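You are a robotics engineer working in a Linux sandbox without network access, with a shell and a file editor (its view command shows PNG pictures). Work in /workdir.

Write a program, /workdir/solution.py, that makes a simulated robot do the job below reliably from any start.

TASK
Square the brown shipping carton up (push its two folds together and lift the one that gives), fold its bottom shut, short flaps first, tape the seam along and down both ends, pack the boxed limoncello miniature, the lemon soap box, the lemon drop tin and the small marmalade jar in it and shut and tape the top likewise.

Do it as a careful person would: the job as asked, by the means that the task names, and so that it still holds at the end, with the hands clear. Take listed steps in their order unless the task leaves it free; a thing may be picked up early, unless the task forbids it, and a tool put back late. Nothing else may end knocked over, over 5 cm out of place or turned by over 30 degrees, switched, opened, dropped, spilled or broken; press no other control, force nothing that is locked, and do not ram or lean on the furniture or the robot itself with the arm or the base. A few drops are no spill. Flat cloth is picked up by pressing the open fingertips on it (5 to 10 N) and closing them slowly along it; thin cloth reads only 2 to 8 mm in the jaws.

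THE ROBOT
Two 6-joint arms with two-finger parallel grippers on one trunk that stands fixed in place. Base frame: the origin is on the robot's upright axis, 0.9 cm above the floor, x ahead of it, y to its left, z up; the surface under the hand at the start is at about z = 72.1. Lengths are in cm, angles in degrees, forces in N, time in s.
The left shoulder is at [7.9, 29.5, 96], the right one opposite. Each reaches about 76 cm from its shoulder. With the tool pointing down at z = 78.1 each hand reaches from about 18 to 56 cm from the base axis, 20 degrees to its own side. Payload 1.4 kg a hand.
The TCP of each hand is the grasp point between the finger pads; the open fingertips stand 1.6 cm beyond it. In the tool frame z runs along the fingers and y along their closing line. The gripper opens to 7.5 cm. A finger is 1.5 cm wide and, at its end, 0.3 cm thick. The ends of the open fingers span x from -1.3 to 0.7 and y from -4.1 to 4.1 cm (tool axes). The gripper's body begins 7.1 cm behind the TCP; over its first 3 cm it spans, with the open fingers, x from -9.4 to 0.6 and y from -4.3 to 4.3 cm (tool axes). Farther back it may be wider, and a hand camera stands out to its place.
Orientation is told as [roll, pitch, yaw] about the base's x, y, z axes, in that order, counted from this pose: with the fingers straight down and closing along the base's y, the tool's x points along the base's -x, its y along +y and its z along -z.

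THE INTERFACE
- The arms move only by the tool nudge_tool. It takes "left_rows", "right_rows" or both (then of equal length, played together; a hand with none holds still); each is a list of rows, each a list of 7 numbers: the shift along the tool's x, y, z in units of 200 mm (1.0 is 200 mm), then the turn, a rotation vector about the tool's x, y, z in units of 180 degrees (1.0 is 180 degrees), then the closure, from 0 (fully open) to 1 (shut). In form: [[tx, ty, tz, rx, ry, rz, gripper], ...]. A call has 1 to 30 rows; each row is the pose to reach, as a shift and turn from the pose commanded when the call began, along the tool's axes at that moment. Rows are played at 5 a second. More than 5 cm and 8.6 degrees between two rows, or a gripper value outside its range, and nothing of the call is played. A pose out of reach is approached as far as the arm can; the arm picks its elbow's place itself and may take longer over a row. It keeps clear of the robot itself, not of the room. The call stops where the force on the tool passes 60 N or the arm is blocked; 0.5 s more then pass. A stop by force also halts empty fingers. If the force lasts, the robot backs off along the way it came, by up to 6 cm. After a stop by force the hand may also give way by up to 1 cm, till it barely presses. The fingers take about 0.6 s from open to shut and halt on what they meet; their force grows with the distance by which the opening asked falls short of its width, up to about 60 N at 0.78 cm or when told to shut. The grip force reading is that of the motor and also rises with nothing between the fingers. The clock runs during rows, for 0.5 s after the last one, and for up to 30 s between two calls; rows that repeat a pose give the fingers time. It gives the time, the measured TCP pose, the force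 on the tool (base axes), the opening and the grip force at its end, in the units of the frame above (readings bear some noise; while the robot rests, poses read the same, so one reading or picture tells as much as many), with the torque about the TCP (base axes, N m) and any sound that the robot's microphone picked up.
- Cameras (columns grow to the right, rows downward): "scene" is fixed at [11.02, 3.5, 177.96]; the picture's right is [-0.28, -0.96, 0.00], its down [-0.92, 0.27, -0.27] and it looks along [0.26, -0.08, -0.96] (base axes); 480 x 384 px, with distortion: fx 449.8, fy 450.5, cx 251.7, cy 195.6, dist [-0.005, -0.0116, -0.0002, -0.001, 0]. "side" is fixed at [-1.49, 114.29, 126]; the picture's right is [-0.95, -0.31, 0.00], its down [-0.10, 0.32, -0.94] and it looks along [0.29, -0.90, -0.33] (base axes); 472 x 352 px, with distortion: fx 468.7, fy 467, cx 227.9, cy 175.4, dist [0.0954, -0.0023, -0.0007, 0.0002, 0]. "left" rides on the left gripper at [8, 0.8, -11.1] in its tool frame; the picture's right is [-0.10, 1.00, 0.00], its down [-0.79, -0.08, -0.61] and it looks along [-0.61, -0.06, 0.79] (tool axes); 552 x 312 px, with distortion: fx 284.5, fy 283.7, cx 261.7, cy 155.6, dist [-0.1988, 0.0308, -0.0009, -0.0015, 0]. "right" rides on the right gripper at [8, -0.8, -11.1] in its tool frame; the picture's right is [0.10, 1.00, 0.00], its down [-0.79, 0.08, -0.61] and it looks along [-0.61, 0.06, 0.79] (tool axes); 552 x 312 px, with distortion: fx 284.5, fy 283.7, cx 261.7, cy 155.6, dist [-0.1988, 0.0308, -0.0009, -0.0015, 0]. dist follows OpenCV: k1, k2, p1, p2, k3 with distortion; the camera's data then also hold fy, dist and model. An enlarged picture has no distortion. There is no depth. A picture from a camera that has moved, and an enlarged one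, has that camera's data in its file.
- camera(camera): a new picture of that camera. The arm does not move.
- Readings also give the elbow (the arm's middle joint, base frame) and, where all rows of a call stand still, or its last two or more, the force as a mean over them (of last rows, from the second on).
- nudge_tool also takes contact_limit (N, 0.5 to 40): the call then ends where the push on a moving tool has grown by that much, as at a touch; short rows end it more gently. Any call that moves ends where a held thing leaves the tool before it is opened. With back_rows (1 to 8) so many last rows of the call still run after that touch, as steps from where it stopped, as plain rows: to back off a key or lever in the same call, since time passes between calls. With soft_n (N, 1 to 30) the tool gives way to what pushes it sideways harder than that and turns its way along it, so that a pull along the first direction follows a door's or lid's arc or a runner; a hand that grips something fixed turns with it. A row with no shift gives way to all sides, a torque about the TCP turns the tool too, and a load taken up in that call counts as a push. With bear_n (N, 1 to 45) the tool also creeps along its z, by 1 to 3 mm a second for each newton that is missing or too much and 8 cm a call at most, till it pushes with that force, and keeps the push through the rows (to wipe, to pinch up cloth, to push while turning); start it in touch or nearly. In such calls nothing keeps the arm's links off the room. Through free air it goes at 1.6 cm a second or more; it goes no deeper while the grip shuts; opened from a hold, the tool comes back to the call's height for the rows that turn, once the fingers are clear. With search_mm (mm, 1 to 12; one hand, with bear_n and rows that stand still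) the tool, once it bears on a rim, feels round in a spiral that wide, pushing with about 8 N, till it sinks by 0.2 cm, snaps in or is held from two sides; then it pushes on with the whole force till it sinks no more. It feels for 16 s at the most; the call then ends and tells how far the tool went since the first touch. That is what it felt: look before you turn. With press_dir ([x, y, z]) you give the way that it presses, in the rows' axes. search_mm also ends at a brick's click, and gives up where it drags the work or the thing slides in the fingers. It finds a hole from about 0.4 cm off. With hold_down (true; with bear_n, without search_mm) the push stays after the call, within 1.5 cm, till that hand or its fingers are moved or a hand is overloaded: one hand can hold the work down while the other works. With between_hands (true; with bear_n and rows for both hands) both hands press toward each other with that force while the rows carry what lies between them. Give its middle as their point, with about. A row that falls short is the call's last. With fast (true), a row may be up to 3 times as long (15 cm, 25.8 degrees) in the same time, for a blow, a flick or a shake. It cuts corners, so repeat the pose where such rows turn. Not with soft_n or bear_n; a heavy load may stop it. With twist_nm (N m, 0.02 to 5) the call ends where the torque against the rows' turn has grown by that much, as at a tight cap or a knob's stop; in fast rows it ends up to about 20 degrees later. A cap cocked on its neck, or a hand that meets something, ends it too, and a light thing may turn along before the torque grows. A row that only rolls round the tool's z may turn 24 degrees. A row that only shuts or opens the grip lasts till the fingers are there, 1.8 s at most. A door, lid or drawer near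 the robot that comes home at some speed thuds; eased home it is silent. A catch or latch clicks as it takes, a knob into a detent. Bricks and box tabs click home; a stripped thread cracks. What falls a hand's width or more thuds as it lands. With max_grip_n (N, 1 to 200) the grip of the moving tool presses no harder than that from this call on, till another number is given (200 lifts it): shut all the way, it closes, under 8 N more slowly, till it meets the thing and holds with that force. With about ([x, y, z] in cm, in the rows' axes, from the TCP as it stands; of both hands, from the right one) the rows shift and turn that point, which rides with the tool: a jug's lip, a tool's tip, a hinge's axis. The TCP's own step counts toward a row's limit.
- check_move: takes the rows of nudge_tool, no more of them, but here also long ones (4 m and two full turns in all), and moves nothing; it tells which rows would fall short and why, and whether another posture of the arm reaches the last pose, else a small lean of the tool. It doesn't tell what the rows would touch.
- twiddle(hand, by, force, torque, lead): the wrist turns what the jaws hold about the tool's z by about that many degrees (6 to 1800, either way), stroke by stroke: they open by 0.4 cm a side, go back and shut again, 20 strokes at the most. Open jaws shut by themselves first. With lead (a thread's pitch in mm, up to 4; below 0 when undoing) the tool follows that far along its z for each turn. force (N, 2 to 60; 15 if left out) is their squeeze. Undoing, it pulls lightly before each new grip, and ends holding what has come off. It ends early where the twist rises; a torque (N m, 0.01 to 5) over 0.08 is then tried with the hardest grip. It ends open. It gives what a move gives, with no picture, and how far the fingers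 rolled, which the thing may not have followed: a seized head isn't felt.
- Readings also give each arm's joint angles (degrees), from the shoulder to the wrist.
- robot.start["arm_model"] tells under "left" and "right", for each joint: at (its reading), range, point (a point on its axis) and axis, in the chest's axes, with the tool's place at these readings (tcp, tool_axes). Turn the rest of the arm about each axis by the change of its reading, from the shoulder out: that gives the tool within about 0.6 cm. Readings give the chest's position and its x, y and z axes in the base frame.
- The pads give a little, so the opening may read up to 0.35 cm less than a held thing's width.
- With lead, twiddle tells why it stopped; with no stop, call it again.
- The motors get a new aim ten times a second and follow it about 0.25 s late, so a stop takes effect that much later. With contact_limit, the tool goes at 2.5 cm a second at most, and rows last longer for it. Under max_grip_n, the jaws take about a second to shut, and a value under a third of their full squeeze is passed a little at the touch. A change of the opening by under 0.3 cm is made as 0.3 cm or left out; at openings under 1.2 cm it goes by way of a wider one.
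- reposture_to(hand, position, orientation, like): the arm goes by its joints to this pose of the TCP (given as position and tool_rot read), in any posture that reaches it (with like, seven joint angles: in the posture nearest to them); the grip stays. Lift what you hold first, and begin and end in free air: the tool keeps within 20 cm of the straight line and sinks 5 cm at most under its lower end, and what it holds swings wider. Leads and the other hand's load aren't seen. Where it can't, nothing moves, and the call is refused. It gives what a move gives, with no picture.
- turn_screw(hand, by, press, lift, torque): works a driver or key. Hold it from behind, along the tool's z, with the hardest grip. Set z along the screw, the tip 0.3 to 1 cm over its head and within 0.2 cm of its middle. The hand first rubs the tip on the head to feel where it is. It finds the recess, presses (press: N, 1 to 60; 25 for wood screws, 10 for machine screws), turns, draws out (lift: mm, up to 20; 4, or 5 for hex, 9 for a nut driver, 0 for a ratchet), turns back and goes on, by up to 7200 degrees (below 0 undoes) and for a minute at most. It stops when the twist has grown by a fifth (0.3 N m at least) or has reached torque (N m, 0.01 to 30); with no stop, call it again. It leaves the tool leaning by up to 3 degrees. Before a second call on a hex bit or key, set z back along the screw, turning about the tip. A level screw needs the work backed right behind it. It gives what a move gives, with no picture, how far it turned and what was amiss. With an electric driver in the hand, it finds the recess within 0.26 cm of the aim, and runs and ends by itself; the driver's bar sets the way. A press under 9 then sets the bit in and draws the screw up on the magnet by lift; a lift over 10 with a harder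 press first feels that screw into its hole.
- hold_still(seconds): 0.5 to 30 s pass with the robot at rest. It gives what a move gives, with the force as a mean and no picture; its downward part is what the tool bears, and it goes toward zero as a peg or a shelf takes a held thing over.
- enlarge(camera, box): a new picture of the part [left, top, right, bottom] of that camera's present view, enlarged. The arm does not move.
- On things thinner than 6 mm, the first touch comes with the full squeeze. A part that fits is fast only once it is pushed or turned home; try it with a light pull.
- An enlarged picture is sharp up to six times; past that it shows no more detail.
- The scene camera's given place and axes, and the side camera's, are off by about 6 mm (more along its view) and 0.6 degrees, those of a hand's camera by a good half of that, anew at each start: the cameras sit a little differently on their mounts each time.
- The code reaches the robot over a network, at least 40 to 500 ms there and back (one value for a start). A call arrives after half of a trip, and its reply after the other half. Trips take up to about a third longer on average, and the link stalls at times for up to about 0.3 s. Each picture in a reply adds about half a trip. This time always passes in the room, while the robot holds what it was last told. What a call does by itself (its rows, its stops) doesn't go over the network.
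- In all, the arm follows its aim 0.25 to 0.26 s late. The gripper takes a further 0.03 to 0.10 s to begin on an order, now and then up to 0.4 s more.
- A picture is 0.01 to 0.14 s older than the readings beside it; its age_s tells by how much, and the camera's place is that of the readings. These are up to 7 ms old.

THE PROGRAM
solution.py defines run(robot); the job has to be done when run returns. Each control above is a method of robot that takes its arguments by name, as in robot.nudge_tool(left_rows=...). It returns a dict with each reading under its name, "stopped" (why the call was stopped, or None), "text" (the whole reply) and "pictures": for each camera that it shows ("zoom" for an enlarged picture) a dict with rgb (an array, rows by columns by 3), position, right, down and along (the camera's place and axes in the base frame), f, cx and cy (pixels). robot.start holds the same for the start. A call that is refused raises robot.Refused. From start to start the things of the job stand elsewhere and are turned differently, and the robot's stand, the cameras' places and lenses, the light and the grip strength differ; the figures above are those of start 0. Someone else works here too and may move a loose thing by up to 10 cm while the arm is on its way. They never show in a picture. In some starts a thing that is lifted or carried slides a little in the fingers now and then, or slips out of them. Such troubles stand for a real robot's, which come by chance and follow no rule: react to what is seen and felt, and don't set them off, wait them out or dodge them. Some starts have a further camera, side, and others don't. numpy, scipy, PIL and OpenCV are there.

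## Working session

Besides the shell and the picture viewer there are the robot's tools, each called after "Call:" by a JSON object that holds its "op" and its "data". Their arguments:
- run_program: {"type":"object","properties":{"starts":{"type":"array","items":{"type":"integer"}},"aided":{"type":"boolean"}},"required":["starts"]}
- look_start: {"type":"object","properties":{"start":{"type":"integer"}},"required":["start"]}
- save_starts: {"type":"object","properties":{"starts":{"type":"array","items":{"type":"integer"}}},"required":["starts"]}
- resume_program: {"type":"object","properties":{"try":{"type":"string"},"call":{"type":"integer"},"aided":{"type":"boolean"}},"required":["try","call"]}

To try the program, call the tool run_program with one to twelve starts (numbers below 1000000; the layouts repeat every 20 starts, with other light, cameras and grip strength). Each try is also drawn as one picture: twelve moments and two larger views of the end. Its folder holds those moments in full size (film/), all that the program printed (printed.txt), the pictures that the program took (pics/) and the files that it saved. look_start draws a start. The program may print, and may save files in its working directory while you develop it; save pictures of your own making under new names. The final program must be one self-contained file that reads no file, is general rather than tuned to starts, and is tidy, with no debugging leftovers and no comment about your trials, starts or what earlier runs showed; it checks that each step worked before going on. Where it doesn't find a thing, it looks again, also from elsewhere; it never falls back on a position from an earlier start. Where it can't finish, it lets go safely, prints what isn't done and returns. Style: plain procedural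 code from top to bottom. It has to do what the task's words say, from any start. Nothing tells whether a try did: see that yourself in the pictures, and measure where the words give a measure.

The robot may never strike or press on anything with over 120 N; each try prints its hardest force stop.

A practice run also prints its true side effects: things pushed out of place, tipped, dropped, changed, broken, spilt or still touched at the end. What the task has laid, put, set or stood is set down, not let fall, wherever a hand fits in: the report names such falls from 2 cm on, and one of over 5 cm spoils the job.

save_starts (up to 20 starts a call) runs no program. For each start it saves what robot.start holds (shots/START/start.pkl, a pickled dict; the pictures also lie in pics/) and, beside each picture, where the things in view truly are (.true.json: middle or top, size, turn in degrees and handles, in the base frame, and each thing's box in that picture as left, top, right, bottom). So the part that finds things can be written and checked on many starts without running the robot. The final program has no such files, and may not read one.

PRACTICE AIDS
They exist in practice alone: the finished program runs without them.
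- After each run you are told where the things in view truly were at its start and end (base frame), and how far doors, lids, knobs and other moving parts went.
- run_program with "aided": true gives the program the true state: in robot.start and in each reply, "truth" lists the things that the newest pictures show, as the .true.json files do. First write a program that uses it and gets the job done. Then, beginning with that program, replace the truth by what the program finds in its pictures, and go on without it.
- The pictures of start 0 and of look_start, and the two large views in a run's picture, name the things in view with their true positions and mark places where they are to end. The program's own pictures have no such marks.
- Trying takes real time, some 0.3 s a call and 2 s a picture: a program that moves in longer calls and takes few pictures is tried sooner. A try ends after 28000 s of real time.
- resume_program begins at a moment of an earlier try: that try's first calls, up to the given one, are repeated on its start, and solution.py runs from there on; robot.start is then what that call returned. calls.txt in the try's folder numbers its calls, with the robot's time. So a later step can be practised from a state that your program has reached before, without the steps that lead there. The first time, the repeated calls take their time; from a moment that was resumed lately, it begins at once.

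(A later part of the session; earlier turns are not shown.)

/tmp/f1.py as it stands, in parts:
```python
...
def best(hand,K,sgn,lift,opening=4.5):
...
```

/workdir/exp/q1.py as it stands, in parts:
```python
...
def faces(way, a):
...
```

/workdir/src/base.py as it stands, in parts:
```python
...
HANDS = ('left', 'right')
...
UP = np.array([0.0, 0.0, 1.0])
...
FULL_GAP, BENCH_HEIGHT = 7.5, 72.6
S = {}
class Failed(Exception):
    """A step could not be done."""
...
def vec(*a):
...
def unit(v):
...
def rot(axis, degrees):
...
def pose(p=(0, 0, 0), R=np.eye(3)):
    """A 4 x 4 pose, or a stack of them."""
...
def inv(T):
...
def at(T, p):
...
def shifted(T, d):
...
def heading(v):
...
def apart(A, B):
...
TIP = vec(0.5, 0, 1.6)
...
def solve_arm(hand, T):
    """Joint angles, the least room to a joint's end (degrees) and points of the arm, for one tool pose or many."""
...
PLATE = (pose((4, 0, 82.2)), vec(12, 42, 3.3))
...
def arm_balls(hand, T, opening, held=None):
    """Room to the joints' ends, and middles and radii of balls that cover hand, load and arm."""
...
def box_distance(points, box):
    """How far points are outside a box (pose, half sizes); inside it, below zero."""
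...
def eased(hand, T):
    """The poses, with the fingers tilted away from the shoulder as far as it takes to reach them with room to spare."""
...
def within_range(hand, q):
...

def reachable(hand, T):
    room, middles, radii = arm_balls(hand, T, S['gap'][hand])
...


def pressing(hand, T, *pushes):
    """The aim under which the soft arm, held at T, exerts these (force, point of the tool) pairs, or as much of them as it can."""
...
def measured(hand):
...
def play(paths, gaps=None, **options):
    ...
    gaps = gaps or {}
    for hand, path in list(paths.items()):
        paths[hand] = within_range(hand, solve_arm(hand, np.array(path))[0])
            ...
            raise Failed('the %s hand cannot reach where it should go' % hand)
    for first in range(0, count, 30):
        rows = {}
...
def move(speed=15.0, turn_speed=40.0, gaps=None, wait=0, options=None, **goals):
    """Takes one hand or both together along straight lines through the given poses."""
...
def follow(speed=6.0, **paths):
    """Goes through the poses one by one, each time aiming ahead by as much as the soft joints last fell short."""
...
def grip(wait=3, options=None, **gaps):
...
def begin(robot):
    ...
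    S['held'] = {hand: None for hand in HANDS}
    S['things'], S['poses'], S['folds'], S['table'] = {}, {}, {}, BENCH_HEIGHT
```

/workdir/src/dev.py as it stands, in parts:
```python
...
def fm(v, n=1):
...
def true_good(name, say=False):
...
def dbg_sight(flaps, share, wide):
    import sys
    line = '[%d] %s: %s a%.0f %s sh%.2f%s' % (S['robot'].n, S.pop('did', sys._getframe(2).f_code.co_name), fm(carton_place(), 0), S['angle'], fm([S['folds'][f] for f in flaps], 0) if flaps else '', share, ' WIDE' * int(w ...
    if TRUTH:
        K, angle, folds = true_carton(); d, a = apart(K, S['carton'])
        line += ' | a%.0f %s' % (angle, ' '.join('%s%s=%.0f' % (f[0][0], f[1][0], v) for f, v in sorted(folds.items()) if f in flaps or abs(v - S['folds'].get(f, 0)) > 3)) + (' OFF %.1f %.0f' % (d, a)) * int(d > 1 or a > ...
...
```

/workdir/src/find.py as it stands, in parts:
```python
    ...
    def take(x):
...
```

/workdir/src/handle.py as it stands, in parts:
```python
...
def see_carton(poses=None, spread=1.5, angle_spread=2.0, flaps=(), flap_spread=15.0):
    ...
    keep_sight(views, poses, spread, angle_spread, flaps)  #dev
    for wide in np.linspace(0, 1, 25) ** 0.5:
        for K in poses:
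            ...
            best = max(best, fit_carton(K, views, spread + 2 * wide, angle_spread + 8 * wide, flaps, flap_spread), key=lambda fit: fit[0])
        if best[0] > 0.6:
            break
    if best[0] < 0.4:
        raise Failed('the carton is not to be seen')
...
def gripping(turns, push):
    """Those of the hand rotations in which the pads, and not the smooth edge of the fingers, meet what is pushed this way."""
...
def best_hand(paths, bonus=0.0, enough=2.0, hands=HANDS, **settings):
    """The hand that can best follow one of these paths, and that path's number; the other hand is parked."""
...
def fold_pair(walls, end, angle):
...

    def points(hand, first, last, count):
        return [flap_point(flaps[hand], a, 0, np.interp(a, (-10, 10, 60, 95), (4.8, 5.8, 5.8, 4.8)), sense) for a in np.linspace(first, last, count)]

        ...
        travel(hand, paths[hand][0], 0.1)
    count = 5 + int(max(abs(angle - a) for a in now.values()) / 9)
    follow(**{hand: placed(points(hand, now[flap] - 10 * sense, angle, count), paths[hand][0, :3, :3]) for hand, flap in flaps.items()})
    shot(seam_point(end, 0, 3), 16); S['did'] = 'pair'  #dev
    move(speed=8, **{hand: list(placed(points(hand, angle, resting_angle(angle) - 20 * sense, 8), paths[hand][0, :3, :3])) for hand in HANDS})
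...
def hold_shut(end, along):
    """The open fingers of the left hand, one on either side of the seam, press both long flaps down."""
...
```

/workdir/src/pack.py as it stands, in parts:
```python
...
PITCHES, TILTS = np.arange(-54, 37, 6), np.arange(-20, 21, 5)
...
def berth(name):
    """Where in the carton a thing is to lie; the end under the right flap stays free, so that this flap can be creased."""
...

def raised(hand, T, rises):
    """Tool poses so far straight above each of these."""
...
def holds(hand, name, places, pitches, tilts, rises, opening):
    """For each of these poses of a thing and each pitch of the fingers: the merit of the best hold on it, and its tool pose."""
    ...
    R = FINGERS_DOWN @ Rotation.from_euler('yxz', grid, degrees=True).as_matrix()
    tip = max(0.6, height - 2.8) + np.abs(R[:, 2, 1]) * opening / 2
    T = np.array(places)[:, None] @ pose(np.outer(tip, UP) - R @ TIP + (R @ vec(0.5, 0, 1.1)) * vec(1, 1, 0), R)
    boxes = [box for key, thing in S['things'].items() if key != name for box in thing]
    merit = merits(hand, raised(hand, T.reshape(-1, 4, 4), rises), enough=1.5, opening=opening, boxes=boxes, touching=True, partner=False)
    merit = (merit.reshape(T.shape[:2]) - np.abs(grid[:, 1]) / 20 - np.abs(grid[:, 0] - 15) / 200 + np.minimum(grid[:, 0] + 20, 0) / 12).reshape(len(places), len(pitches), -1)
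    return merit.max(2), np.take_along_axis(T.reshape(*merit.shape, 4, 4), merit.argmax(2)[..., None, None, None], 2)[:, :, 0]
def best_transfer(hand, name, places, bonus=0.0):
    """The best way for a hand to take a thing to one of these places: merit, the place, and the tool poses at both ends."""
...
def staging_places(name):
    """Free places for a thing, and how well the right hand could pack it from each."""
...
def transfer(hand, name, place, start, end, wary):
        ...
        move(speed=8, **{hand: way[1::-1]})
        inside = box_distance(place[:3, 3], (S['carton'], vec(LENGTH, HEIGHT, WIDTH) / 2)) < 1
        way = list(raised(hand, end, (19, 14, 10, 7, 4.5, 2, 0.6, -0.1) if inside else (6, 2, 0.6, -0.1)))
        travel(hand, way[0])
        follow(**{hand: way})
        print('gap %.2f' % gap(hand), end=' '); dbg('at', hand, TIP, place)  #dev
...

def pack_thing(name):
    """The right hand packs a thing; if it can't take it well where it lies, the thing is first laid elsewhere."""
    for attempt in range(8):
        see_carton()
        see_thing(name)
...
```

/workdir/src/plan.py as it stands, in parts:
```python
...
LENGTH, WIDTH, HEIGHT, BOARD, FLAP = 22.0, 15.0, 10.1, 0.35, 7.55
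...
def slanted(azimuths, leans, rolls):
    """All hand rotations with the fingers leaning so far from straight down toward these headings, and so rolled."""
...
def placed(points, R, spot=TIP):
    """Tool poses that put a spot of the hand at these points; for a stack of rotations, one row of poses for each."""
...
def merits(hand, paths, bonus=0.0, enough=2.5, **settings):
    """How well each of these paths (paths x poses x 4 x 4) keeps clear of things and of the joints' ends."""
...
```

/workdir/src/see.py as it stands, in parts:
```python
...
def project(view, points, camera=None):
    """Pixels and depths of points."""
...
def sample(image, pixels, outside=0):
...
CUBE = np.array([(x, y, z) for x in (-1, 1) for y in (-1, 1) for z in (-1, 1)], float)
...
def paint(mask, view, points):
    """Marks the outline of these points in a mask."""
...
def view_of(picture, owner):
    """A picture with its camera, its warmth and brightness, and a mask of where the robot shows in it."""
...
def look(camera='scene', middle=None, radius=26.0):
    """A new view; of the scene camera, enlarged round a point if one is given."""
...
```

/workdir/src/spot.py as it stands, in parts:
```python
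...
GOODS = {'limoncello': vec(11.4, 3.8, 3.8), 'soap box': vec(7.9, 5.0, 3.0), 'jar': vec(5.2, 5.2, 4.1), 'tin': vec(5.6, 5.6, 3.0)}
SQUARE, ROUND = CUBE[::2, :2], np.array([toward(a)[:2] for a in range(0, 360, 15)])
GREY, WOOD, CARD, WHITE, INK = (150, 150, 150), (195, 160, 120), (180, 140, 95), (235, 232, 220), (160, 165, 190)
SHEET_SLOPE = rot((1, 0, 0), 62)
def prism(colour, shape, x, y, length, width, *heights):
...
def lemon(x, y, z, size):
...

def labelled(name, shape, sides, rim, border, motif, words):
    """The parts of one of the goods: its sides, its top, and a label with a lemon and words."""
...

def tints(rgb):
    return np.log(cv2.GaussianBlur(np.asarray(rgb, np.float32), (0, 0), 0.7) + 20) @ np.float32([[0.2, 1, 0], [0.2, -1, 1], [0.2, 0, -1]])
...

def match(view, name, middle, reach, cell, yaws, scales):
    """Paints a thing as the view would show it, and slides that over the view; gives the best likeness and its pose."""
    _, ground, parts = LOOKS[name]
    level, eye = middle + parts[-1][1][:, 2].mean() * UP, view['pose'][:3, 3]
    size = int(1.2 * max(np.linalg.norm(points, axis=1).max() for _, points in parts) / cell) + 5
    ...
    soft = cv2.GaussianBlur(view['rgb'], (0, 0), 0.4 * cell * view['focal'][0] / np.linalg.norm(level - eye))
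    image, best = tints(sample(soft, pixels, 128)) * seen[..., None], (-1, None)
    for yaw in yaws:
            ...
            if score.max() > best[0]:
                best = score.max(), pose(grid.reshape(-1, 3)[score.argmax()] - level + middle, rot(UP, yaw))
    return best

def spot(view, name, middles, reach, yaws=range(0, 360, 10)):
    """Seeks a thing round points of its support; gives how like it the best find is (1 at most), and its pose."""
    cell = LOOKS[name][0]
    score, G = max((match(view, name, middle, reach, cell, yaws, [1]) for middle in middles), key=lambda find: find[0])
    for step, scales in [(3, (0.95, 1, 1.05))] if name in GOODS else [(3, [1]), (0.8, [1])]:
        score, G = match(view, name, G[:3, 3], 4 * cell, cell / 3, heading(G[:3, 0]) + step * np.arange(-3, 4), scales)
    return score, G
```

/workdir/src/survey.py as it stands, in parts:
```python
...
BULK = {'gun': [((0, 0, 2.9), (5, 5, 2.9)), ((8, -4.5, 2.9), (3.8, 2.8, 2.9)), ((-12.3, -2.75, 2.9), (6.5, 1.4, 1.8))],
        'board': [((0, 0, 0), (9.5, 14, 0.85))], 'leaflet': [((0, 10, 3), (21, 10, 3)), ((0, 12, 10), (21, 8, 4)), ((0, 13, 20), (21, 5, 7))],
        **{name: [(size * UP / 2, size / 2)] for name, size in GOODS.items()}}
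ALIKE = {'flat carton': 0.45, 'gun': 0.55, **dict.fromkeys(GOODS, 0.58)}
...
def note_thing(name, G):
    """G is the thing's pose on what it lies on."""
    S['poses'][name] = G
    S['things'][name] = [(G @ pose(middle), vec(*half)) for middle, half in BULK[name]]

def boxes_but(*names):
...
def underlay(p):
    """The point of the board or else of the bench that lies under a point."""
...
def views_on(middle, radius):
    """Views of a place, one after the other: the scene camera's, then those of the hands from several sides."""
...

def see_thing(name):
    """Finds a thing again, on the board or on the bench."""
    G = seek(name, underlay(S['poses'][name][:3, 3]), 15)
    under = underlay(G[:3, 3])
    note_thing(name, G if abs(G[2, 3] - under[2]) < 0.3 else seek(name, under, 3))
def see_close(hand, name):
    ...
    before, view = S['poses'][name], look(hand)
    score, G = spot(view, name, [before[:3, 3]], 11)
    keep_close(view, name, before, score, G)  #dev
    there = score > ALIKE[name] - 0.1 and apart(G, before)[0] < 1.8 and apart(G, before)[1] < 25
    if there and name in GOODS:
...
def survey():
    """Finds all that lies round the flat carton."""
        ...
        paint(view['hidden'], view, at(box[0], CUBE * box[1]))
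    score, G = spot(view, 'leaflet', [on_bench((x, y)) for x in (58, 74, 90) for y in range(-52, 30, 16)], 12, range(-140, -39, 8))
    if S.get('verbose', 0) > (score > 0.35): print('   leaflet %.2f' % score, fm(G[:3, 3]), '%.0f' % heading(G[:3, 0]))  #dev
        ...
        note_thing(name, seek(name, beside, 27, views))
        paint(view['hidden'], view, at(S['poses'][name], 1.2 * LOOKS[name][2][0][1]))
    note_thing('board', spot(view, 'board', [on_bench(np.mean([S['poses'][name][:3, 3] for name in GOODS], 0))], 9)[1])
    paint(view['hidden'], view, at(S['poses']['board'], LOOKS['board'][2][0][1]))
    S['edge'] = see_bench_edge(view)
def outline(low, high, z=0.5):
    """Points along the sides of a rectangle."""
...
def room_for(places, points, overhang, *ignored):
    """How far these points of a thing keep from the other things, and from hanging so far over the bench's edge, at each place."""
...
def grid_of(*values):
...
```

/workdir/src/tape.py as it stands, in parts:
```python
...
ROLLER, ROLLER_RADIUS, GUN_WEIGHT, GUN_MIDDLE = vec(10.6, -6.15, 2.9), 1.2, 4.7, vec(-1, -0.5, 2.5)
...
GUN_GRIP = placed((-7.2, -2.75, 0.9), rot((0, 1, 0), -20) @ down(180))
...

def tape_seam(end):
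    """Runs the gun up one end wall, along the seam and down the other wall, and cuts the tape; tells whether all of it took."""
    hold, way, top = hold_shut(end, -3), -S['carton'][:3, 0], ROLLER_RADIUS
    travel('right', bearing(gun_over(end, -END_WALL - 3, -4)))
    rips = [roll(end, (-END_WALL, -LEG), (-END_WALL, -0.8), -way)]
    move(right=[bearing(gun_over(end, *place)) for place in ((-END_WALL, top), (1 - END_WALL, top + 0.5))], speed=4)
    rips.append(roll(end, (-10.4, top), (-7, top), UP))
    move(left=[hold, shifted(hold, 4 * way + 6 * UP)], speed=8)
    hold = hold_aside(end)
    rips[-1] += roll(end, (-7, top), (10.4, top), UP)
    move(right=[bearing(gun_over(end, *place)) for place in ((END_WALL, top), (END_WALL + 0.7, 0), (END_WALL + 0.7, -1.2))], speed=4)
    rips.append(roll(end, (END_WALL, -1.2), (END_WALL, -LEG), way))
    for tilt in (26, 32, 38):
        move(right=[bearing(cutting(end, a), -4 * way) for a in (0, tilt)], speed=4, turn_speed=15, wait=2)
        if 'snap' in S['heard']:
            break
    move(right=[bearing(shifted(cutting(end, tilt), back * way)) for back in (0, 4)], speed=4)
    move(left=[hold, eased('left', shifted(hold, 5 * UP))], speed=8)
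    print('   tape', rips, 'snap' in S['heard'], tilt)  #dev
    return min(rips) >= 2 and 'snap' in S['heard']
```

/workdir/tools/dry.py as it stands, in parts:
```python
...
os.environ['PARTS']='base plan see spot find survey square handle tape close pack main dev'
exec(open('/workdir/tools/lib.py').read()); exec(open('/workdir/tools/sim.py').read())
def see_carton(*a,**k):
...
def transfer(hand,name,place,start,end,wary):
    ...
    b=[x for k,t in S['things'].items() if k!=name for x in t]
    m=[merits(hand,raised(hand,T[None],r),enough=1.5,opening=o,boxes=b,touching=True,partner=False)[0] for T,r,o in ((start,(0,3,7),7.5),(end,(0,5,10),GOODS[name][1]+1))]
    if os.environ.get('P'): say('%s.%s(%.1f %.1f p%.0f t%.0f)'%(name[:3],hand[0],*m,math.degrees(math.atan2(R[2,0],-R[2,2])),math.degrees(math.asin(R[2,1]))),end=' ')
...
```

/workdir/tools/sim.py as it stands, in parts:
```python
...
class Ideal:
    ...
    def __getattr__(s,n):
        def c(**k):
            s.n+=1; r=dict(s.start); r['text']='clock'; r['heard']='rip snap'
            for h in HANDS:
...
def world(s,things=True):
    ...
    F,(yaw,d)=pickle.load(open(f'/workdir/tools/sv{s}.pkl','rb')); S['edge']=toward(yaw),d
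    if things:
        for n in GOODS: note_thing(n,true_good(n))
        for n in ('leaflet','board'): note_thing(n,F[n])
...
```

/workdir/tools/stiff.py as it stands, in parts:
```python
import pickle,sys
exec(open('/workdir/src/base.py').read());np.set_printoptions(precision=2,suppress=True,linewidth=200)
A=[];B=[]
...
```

View /workdir/view/a.png

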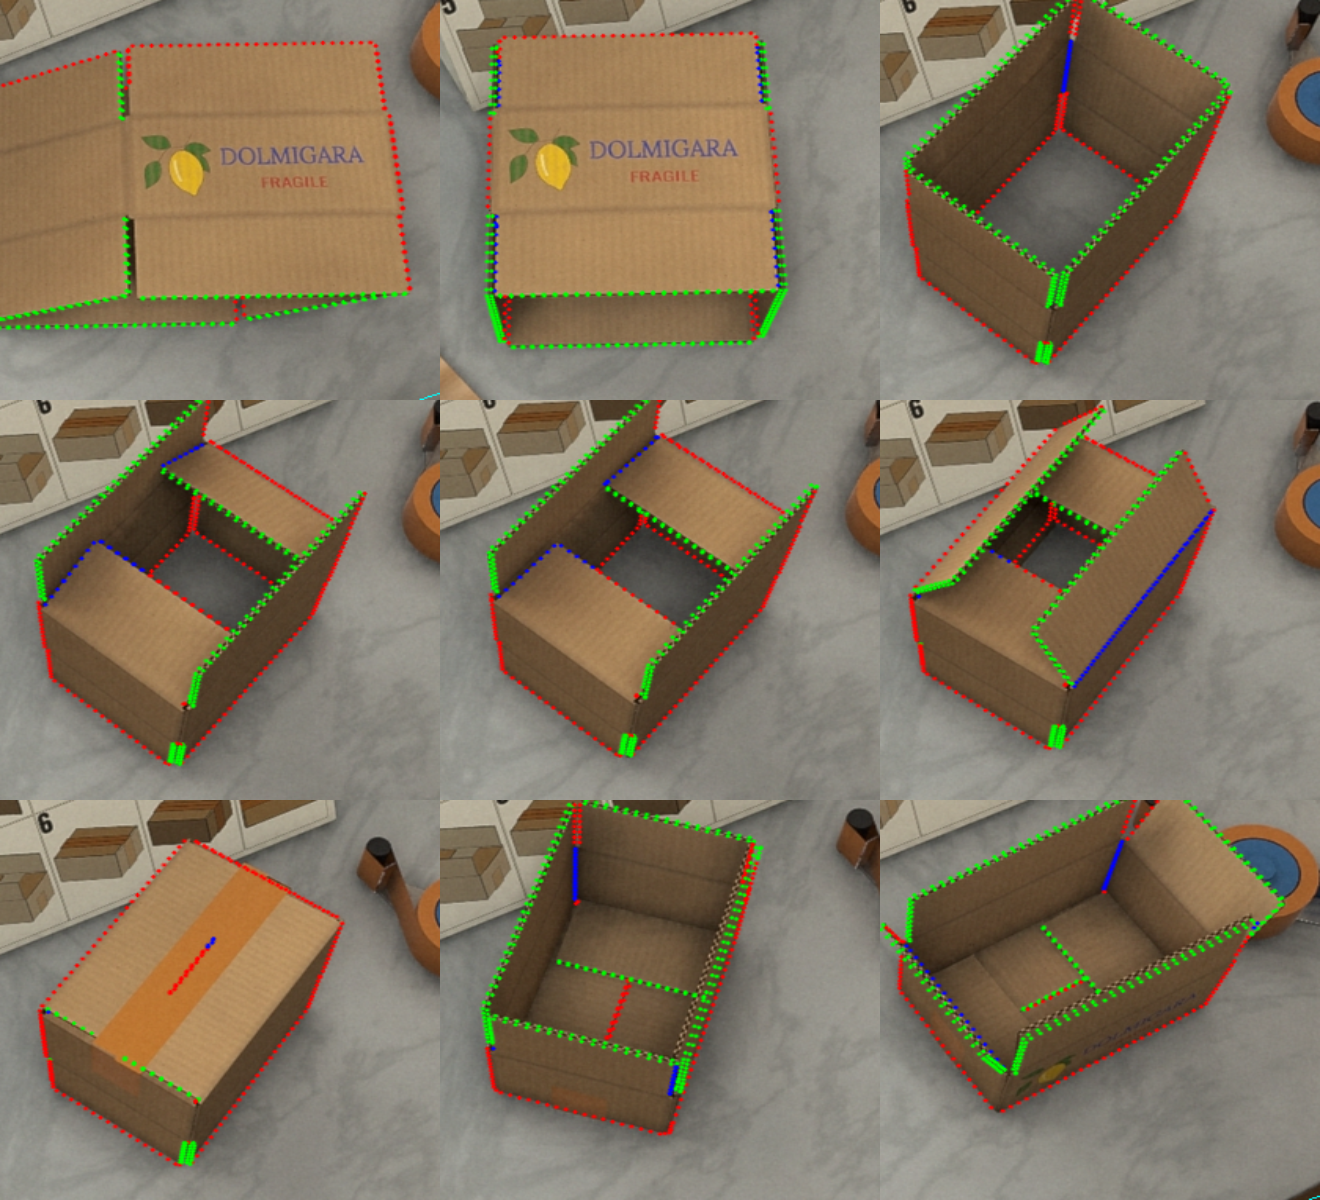

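```bash
cd /workdir && python3 - <<'E'
exec(open('tools/sub.py').read())
# --- seeing the carton
sub('src/handle.py',"for wide in np.linspace(0, 1, 25) ** 0.5:","for wide in np.linspace(0, 1, 40) ** 0.5:",
"        if best[0] > 0.6:\n","        if best[0] > max(0.42, 0.7 - 0.8 * wide):\n","if best[0] < 0.4:","if best[0] < 0.32:")
sub('src/dev.py',"int(wide > 0))","int(wide > 0.4))","d, a = apart(K, S['carton'])","S.setdefault('bias', S['carton'][:3, 3] - K[:3, 3]); d, a = apart(shifted(K, S['bias']), S['carton'])")
# --- folding pairs
sub('src/handle.py',"""    count = 5 + int(max(abs(angle - a) for a in now.values()) / 9)
    follow(**{hand: placed(points(hand, now[flap] - 10 * sense, angle, count), paths[hand][0, :3, :3]) for hand, flap in flaps.items()})
""","""    count, push = 5 + int(max(abs(angle - a) for a in now.values()) / 9), dict.fromkeys(HANDS, 0.0)
    ways = {hand: points(hand, now[flap] - 14 * sense, angle, count) for hand, flap in flaps.items()}
    for k in [*range(1, count), count - 1, count - 1]:
        ahead = {hand: unit(way[k] - way[k - 1]) for hand, way in ways.items()}
        move(speed=6, **{hand: pressing(hand, placed(ways[hand][k], paths[hand][0, :3, :3]), (push[hand] * ahead[hand], TIP)) for hand in HANDS})
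        push = {hand: np.clip(push[hand] + 2.5 * (ways[hand][k] - at(measured(hand), TIP)) @ ahead[hand], 0, 16) for hand in HANDS}
""","S['did'] = 'pair'","S['did'] = 'pair %s' % fm(list(push.values()), 0)")
sub('src/handle.py',"ahead = {hand: unit(way[k] - way[k - 1]) for hand, way in ways.items()}","ahead = {hand: unit(behind[hand][k] - way[k]) for hand, way in ways.items()}",
"    def points(hand, first, last, count):","    def points(hand, first, last, count, side=sense):","(4.8, 5.8, 5.8, 4.8)), sense)","(4.8, 5.8, 5.8, 4.8)), side)",
"    ways = {hand: points(hand, now[flap] - 14 * sense, angle, count) for hand, flap in flaps.items()}\n    for k in [*range(1, count),",
"    ways, behind = ({hand: points(hand, now[flap] - 10 * sense, angle, count, side) for hand, flap in flaps.items()} for side in (sense, 0))\n    for k in [*range(count),")
# --- keeping off the plate
put('src/base.py','reachable','''
def off_plate(hand, T):
    _, middles, radii = arm_balls(hand, T, S['gap'][hand])
    return (box_distance(middles, PLATE) - radii).min(-1) >= 1.8


def reachable(hand, T):
    return solve_arm(hand, T)[1].min() >= 1 and off_plate(hand, T).all()


def within_reach(hand, path):
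    """The nearest poses that the arm can take."""
    T = np.array(path)
    for _ in range(7):
        T[:, 2, 3] += 0.5 * ~off_plate(hand, T)
        T = within_range(hand, solve_arm(hand, T)[0])
    if np.abs(T - path).max() > 4 or not reachable(hand, T):
        print('   unreachable', *[(fm(T[:3, 3]), fm(solve_arm(hand, T)[0], 0), '%.0f' % solve_arm(hand, T)[1]) for T in path if not reachable(hand, T)][-1:])  #dev
        raise Failed('the %s hand cannot reach where it should go' % hand)
    return T
''')
s=open('src/base.py').read(); a=s.index("    for hand, path in list(paths.items()):"); b=s.index("    for first in range(0, count, 30):")
open('src/base.py','w').write(s[:a]+"    paths = {hand: within_reach(hand, path) for hand, path in paths.items()}\n"+s[b:])
# --- tape
put('src/tape.py','roll','''
def roller_now():
    return at(measured('right') @ inv(GUN_GRIP), ROLLER)


def roll(end, first, last, normal):
    """Presses the roller on a face of the carton and rolls it to a place or over the face's edge; tells whether the tape ran."""
    S['heard'], miss, depths = '', np.zeros(3), []
    for place in np.linspace(first, last, 2 + int(math.dist(first, last) / 1.4)):
        G, near_edge = gun_over(end, *place), place[0] == -END_WALL and place[1] > -1.5
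        move(right=bearing(shifted(G, miss), -(5 if near_edge else 8) * normal), speed=4, wait=1)
        short = at(G, ROLLER) - roller_now()
        depths.append(short @ normal)
        miss = np.clip(miss + 0.6 * (short - normal * depths[-1]), -2.5, 2.5)
        if near_edge and depths[-1] > np.median(depths) + 0.6:
            break
    S['rips'] = S.get('rips', []) + [S['heard'].count('rip')]  #dev
    return 'rip' in S['heard'] and 'snap' not in S['heard']
''')
put('src/tape.py','tape_seam','''
def tape_seam(end):
    """Runs the gun up one end wall, along the seam and down the other wall, and cuts the tape; tells whether all of it took."""
    hold, way, top = hold_shut(end, -3), -S['carton'][:3, 0], ROLLER_RADIUS
    travel('right', bearing(gun_over(end, -END_WALL - 3, -4)))
    move(right=bearing(gun_over(end, -END_WALL, -LEG)), speed=4)
    ran = roll(end, (-END_WALL, -LEG), (-END_WALL, top), -way)
    ran &= roll(end, (np.clip((roller_now() - S['carton'][:3, 3]) @ way + 0.6, -10.2, -8), top), (-7, top), UP)
    move(left=[hold, shifted(hold, 4 * way + 6 * UP)], speed=8)
    hold = hold_aside(end)
    ran &= roll(end, (-6, top), (10.4, top), UP)
    move(right=[bearing(gun_over(end, *place)) for place in ((10.6, top), (END_WALL, top), (END_WALL + 0.7, 0), (END_WALL + 0.4, -1.2))], speed=4)
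    ran &= 'snap' not in S['heard']
    roll(end, (END_WALL, -1.2), (END_WALL, -LEG), way)
    ran &= S['heard'].split('snap')[0].count('rip') >= 2
    for tilt in (26, 32, 38):
        move(right=[bearing(cutting(end, a), -4 * way) for a in (0, tilt)], speed=4, turn_speed=15, wait=2)
        if 'snap' in S['heard']:
            break
    move(right=[bearing(shifted(cutting(end, tilt), back * way)) for back in (0, 4)], speed=4)
    move(left=[hold, eased('left', shifted(hold, 5 * UP))], speed=8)
    print('   tape', S.pop('rips'), ran, 'snap' in S['heard'], tilt)  #dev
    return ran and 'snap' in S['heard']
''')
# --- looks
s=open('src/spot.py').read()
a=s.index('def labelled'); b=s.index('def tints')
s=s[:a]+'''def faces(name, shape, sides, rim, border, motif, words):
    """How one of the goods may look: with its label up, with that lost in glare, upside down, and on its side."""
    length, width, z = GOODS[name]
    body = prism(sides, shape, 0, 0, length, width, 0, z)
    label = [prism(WHITE, shape, 0, 0, length - 2 * border, width - 2 * border, z), prism(INK, SQUARE, *words, z), *lemon(*motif[:2], z, motif[2])]
    return [[body, prism(rim, shape, 0, 0, length, width, z), *label], [body, prism((255, 255, 255), shape, 0, 0, length - 0.4, width - 0.4, z)],
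            [body], [(sides, body[1][:, (0, 2, 1)] + (0, -z / 2, width / 2))]]


LOOKS = {  # the size of a search cell, and for each look the painted parts from below up
    'limoncello': (0.25, *faces('limoncello', SQUARE, (50, 62, 115), (70, 90, 165), 0.2, (-3.45, -0.15, 1), (1.45, 0, 6.1, 0.8))),
    'soap box': (0.25, *faces('soap box', SQUARE, (150, 128, 50), (232, 205, 80), 0.2, (-2.2, -0.2, 1.33), (1.05, 0, 4.2, 1.1))),
    'tin': (0.25, *faces('tin', ROUND, (48, 92, 55), (62, 128, 75), 0.56, (0.3, 0.43, 1), (0, -1.16, 2.7, 0.5))),
    'jar': (0.25, *faces('jar', ROUND, (175, 112, 45), (210, 172, 90), 0.6, (0.26, 0.4, 0.9), (0, -1, 2.4, 0.45))),
    'gun': (0.5, [prism((45, 80, 135), SQUARE, -12.3, -2.75, 13, 2.6, 1.6, 4.2), prism((160, 100, 50), SQUARE, 8.6, -2.6, 2.6, 3, 2, 5),
                  prism((150, 92, 42), ROUND, 0, 0, 10.9, 10.9, 0.7, 5.5), prism((195, 120, 55), ROUND, 0, 0, 10.9, 10.9, 5.5),
                  prism((52, 90, 145), ROUND, 0, 0, 7.6, 7.6, 5.5), prism((45, 45, 48), ROUND, 10.6, -6.15, 2.4, 2.4, 3, 5.5)]),
    'flat carton': (1, [prism(CARD, SQUARE, 0, 0, LENGTH + WIDTH, HEIGHT + 2 * FLAP, 1), *lemon(1.4, -0.6, 1, 2.9),
                        prism((135, 112, 118), SQUARE, 10.2, 0.8, 12, 1.8, 1)]
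                    + [prism((70, 55, 40), SQUARE, -3.3, y, 0.6, FLAP, 1) for y in (-8.8, 8.8)]),
    'board': (1, [prism(WOOD, SQUARE, 0, 0, 19, 28, 0.85)]),
    'leaflet': (1, [(colour, points @ SHEET_SLOPE.T) for colour, points in [prism((175, 175, 170), SQUARE, 0, 15, 42, 30, 0)] + [
        prism((110, 88, 62), ROUND, x, y, 9.4, width, 0) for x in (-15, -5, 5, 15) for y, width in ((19, 10), (6.3, 7.5))]])}


'''+s[b:]
open('src/spot.py','w').write(s)
sub('src/spot.py',"def match(view, name, middle, reach, cell, yaws, scales):","def match(view, name, parts, middle, reach, cell, yaws, scales):",
"    _, ground, parts = LOOKS[name]\n","    ground = WOOD if name in GOODS and middle[2] > S['table'] + 0.4 else GREY\n",
"gives the best likeness and its pose.","gives the best likeness, its pose and the parts.",
"(-1, None)","(-1, pose(middle), parts)","- level + middle, rot(UP, yaw))","- level + middle, rot(UP, yaw)), parts")
put('src/spot.py','spot','''
def spot(view, name, middles, reach, yaws=range(0, 360, 10)):
    """Seeks a thing round points of its support; gives how like it the best find is (1 at most), its pose and its look."""
    (cell, *looks), finds = LOOKS[name], []
    for parts, doubt in zip(looks, (0, 0.1, 0.15, 0.15)):
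        G = max((match(view, name, parts, middle, reach, cell, yaws, [1]) for middle in middles), key=lambda find: find[0])[1]
        for step, scales in [(3, (0.95, 1, 1.05))] if name in GOODS else [(3, [1]), (0.8, [1])]:
            score, G, _ = match(view, name, parts, G[:3, 3], 4 * cell, cell / 3, heading(G[:3, 0]) + step * np.arange(-3, 4), scales)
        finds.append((score - doubt, G, parts))
        if score - doubt > 0.68:
            break
    return max(finds, key=lambda find: find[0])
''')
put('src/survey.py','seek','''
def apart_from(view, name):
    """The view, with the other known things that might be mistaken for this one hidden."""
    hidden = view['hidden'].copy()
    for T, half in boxes_but(name, 'board', 'leaflet', 'carton' if name == 'flat carton' else None):
        paint(hidden, view, at(T, CUBE * half))
    return {**view, 'hidden': hidden}


def seek(name, middle, reach, views=()):
    """The pose of a thing that is within reach of a point; where these views don't show enough of it, new ones are taken."""
    middle = np.array(middle)
    for view in itertools.chain(views, views_on(middle, reach + 8)):
        score, G, parts = spot(apart_from(view, name), name, [middle], reach)
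        hidden = sample(view['hidden'], project(view, at(G, [points.mean(0) for _, points in parts]))[0], 1)
        if S.get('verbose', 0) > (score > ALIKE[name] and parts is LOOKS[name][1] and view['owner'] == 'scene'): print('   seek', name, view['owner'], '%.2f' % score, fm(G[:3, 3]), '%.0f' % heading(G[:3, 0]), hidden.sum(), len(parts))  #dev
        if score > ALIKE[name]:
            S['sizes'][name] = np.ptp(parts[0][1], axis=0).round(2)
            if not (hidden[0] and hidden[-1]):
                return G
            middle[:] = G[:3, 3]
    raise Failed('the %s is not to be seen' % name)
''')
sub('src/survey.py',"""((0, 13, 20), (21, 5, 7))],
        **{name: [(size * UP / 2, size / 2)] for name, size in GOODS.items()}}""","((0, 13, 20), (21, 5, 7))]}",
"    S['poses'][name] = G\n    S['things'][name] = [(G @ pose(middle), vec(*half)) for middle, half in BULK[name]]",
"    S['poses'][name], bulk = G, BULK.get(name) or [(S['sizes'][name] * UP / 2, S['sizes'][name] / 2)]\n    S['things'][name] = [(G @ pose(middle), vec(*half)) for middle, half in bulk]",
"score, G = spot(view, name, [before[:3, 3]], 11)","score, G, _ = spot(apart_from(view, name), name, [before[:3, 3]], 11)",
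"and apart(G, before)[1] < 25","and (name in GOODS or apart(G, before)[1] < 25)",
"score, G = spot(view, 'leaflet'","score, G, _ = spot(view, 'leaflet'","LOOKS[name][2][0][1]","LOOKS[name][1][0][1]","LOOKS['board'][2][0][1]","LOOKS['board'][1][0][1]",
"def see_thing(name):","def see_thing(name, reach=15):","[:3, 3]), 15)\n    under","[:3, 3]), reach)\n    under")
sub('src/base.py',"S['things'], S['poses'], S['folds'], S['table'] = {}, {}, {}, BENCH_HEIGHT","S['things'], S['poses'], S['sizes'], S['folds'], S['table'] = {}, {}, {}, {}, BENCH_HEIGHT")
# --- packing
s=open('src/pack.py').read().replace("GOODS[name]","S['sizes'][name]"); open('src/pack.py','w').write(s)
sub('src/pack.py',"    tip = max(0.6, height - 2.8) + np.abs(R[:, 2, 1]) * opening / 2\n",
"    tip = np.maximum(min(height - 2.8, 1.3), 0.6 + np.abs(R[:, 2, 1]) * opening / 2)\n    overlap = height - tip - np.abs(R[:, 2, 1]) * width / 2\n    liking = 3 * np.minimum(overlap - 1.8, 0) - np.abs(grid[:, 1]) / 20 - np.abs(grid[:, 0] - 15) / 200 + np.minimum(grid[:, 0] + 20, 0) / 12\n",
"    boxes = [box for key, thing in S['things'].items() if key != name for box in thing]\n    merit = merits(hand, raised","    merit = merits(hand, raised","boxes=boxes, touching","boxes=boxes_but(name), touching",
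"(merit.reshape(T.shape[:2]) - np.abs(grid[:, 1]) / 20 - np.abs(grid[:, 0] - 15) / 200 + np.minimum(grid[:, 0] + 20, 0) / 12)","(merit.reshape(T.shape[:2]) + liking)")
put('src/pack.py','pack_thing','''
def draw_near(name):
    """A fingertip presses on a thing that lies too far off to be taken, and draws it nearer."""
    G, size = S['poses'][name], S['sizes'][name]
    shifts = grid_of(range(-14, -1), range(-8, 9, 2), 0)
    ways = pose(G[:3, 3] + shifts[:, None] * np.linspace(0.3, 1, 4)[:, None], G[:3, :3])
    room = room_for(ways, outline(-size / 2, size / 2), -1, name, 'board').min(1)
    ease = np.max([holds(hand, name, ways[:, -1], PITCHES[::2], TILTS, (0, 7), FULL_GAP)[0].max(1) for hand in HANDS], 0)
    goal = ways[np.argmax(ease + 5 * np.minimum(room - 0.5, 0) - np.linalg.norm(shifts, axis=1) / 20), -1]
    paths = placed([at(T, size * UP) for T in (G, goal)], gripping(slanted(range(0, 360, 15), range(10, 66, 5), range(0, 360, 15)), -UP))
    hand, k = best_hand(paths, -paths[:, 0, 2, 2], opening=0.1, touching=True, boxes=boxes_but(name))
    (start, end), pull = paths[k], 2 * unit(goal[:3, 3] - G[:3, 3])
    print('   draw', name, hand, fm(goal[:2, 3] - G[:2, 3]))  #dev
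    travel(hand, eased(hand, shifted(start, 3 * UP)), 0.1)
    move(speed=3, wait=2, **{hand: [start, pressing(hand, start, (-5 * UP, TIP)), pressing(hand, end, (pull - 5 * UP, TIP))]})
    move(speed=6, **{hand: [end, eased(hand, shifted(end, 4 * UP))]})
    note_thing(name, goal)


def find_fallen(name):
    """Finds a thing that has slipped out of a hand; tells whether it lies in the carton."""
    hand = next(h for h in HANDS if S['held'][h] is not None)
    below, S['held'][hand] = at(measured(hand), TIP), None
    grip(options={'max_grip_n': 200}, **{hand: 4})
    move(speed=8, **{hand: list(raised(hand, S['aim'][hand], (3, 6)))})
    if over_carton(below, -2):
        return True
    note_thing(name, pose(underlay(below)))
    try:
        see_thing(name, 28)
    except Failed:
        if not over_carton(below, 5):
            raise
        return True
    return False


def pack_thing(name):
    """The right hand packs a thing; if it can't take it well where it lies, the thing is first laid elsewhere."""
    for attempt in range(8):
        see_carton()
        see_thing(name)
        hand, (merit, *plan) = 'right', best_transfer('right', name, [berth(name)])
        direct = merit > 0.2 - 0.3 * attempt
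        if not direct:
            places, ease = staging_places(name)
            hand, (merit, *plan) = max(((h, best_transfer(h, name, places, ease)) for h in HANDS), key=lambda way: way[1][0])
        try:
            if merit < -0.8 - 0.3 * attempt:
                draw_near(name)
            elif transfer(hand, name, *plan, attempt < 3) and direct:
                look('right'); true_good(name, True)  #dev
                return
        except Slipped:
            if find_fallen(name):
                return
    raise Failed('the %s cannot be packed' % name)
''')
sub('src/pack.py',"""            pack_thing(name)
""","""            pack_thing(name)
            S['poses'].pop(name)
            S['things'].pop(name, None)
""","def raised(","""def over_carton(point, margin):
    return (np.abs(at(inv(S['carton']), point)[::2]) < vec(LENGTH, WIDTH) / 2 + margin).all()


def raised(""","""        inside = box_distance(place[:3, 3], (S['carton'], vec(LENGTH, HEIGHT, WIDTH) / 2)) < 1
""","","if inside else","if over_carton(place[:3, 3], 0) else",
"        travel(hand, way[0])\n","        if name == 'jar' and over_carton(place[:3, 3], 0):\n            way[:-2] = [shifted(T, S['carton'][:3, 0]) for T in way[:-2]]\n        travel(hand, way[0])\n")
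sub('tools/sim.py',"    if things:\n","    S['sizes']=dict(GOODS)\n    if things:\n")
sub('tools/sim.py',"r['heard']='rip snap'","r['heard']='rip'+' snap'*(sys._getframe(3).f_locals.get('tilt',0)>0)")
E
cat > /tmp/gl.py <<'E'
exec(open('/workdir/tools/lib.py').read())
import json
def pic(f):
    p=json.load(open(f[:-3]+'json')); p=p.get('camera',p) if isinstance(p.get('camera'),dict) else p; p['rgb']=cv2.imread(f)[:,:,::-1]; return p
load(4); S['table']=72.9
v=view_of(pic('/workdir/runs/079_start4/pics/008_zoom.png'),'scene'); v['hidden'][:]=0
for n in GOODS:
    t=time.time(); sc,G,parts=spot(apart_from(v,n),n,[vec(49,33,73.75)],27); S['sizes'][n]=np.ptp(parts[0][1],axis=0); note_thing(n,G); print(n,'%.2f'%sc,fm(G[:3,3]),len(parts),S['sizes'][n],'%.1fs'%(time.time()-t))
load(17); S['table']=72.1
f=sorted(glob.glob('/workdir/runs/079_start17/pics/*scene.png'))[-1]
v=view_of(pic(f),'scene'); v['hidden'][:]=0
for n in ('jar',):
    for parts in LOOKS[n][1:]:
        sc,G,_=match(v,n,parts,vec(42,-5,72.1),28,0.25,range(0,360,10),[1]); print(n,'%.2f'%sc,fm(G[:3,3]),len(parts))
E
python3 /tmp/gl.py; P=1 python3 tools/dry.py 11 1 2
```

```text
limoncello 0.80 (46.7 26.2 73.8) 9 [11.4  3.8  3.8] 2.7s
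soap box 0.79 (48.5 33.8 73.8) 9 [7.9 5.  3. ] 2.1s
jar 0.68 (39.8 17.8 73.8) 2 [5.2 5.2 4.1] 11.3s
tin 0.62 (48.9 15.6 73.8) 2 [5.6 5.6 3. ] 9.6s
jar 0.45 (46.8 -7.2 72.1) 9
jar 0.44 (49.0 -7.8 72.1) 2
jar 0.67 (45.5 -6.8 72.1) 1
jar 0.69 (45.2 -6.5 72.1) 1
(44 -15 -53) 8.3/32 lim.l(1.6 2.1 p-12 t-10) lim.r(2.0 0.9 p-12 t-0) soa.l(1.7 2.1 p0 t5) soa.r(1.9 0.8 p12 t0) jar.l(2.1 2.1 p12 t-0) jar.r(2.1 0.9 p-12 t0) tin.l(2.1 2.1 p12 t0) tin.r(2.1 1.3 p6 t-0) (48 -13 -49) 4.6/36 11 23s 551 lay_carton.r(0.8,5) 
(39 -23 -57) 5.8/24 lim.r(1.9 2.0 p-18 t0) lim.r(2.0 0.8 p-12 t0) soa.r(-0.1 2.1 p-12 t-5) soa.r(1.7 0.9 p18 t0) jar.r(1.6 0.5 p18 t15) tin.r(1.9 1.2 p6 t-0) (39 -25 -62) 1.1/21 1 18s 492 lay_carton.r(0.1,5) bend_over.r(0.8,4) 
(39 -23 -57) 5.8/24 lim.r(-0.2 2.1 p6 t-5) lim.r(2.0 0.9 p-12 t-0) soa.r(1.7 2.0 p-36 t-5) soa.r(1.9 0.9 p18 t0) jar.r(1.8 0.9 p-12 t-15) tin.r(1.9 1.3 p6 t0) (45 -27 -59) 3.2/19 2 22s 513 lay_carton.r(0.1,7) 
```

```bash
cd /workdir && ls && wc -l src/*.py && cat src/main.py && cat exp/all.py && cat tools/build.py
```

```text
exp
pics
runs
shots
solution.py
src
start0
tools
view
   357 src/base.py
    77 src/close.py
   211 src/dev.py
   109 src/find.py
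   317 src/handle.py
    28 src/main.py
   165 src/pack.py
   163 src/plan.py
   191 src/see.py
    94 src/spot.py
   167 src/square.py
   155 src/survey.py
   158 src/tape.py
  2192 total
# ---------------------------------------------------------------- the job

def get_ready():
    """Finds all things, and calibrates arms and cameras on the flat carton."""
    see_flat_carton(on_bench((40, -20)), 40, 1)
    survey()
    place_flat_carton(4)
    calibrate()
    survey()
    S['gun home'] = S['poses']['gun']


def let_go():
    """Lays down what the hands hold and takes them clear of everything."""
    for hand in HANDS:
        S['aim'][hand] = T = within_range(hand, solve_arm(hand, measured(hand))[0])
        if S['held'][hand] is None and clearance(hand, T)[1] < 4:
            grip(options={'max_grip_n': 200}, **{hand: min(gap(hand) + 2, FULL_GAP)})
            move(speed=6, **{hand: eased(hand, shifted(T, 3 * UP) @ pose((0, 0, -4)))})
    park('left')
    if S['held']['right'] is not None:
        lay_gun()
    park('right')


STEPS = (('find the things', get_ready), ('square the carton', square_up), ('fold the bottom shut', shut_bottom),
         ('tape the bottom', tape_end, 'bottom'), ('pack the goods', pack_goods), ('fold the top shut', shut_top),
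         ('tape the top', tape_end, 'top'), ('put the tape gun back', put_gun_back))
#use base plan see spot find survey square handle tape close pack main dev
def run(robot):
    import traceback
    robot=dev_begin(robot,STATE); S['verbose']=1
    for k in range(S.get('step',0),len(STEPS)):
        try: STEPS[k][1](*STEPS[k][2:])
        except Exception as e:
            print('FAILED',repr(e),' < '.join('%s:%d'%(f.name,f.lineno) for f in traceback.extract_tb(e.__traceback__)[:0:-1])); look(); return
        S['step']=k+1; checkpoint(str(k+1))
"""build.py exp/x.py [checkpoint.pkl]: solution.py = library + experiment"""
import sys,base64,zlib,re
exp=open(sys.argv[1]).read()
m=re.match(r'#use (.*)',exp)
parts=m.group(1).split() if m else ['base','dev']
out=''.join(open(f'/workdir/src/{p}.py').read()+'\n' for p in parts)
state=repr(base64.b64encode(zlib.compress(open(sys.argv[2],'rb').read())).decode()) if len(sys.argv)>2 else 'None'
out+=f'STATE = {state}\n'+exp
compile(out,'solution.py','exec')
open('/workdir/solution.py','w').write(out)
```

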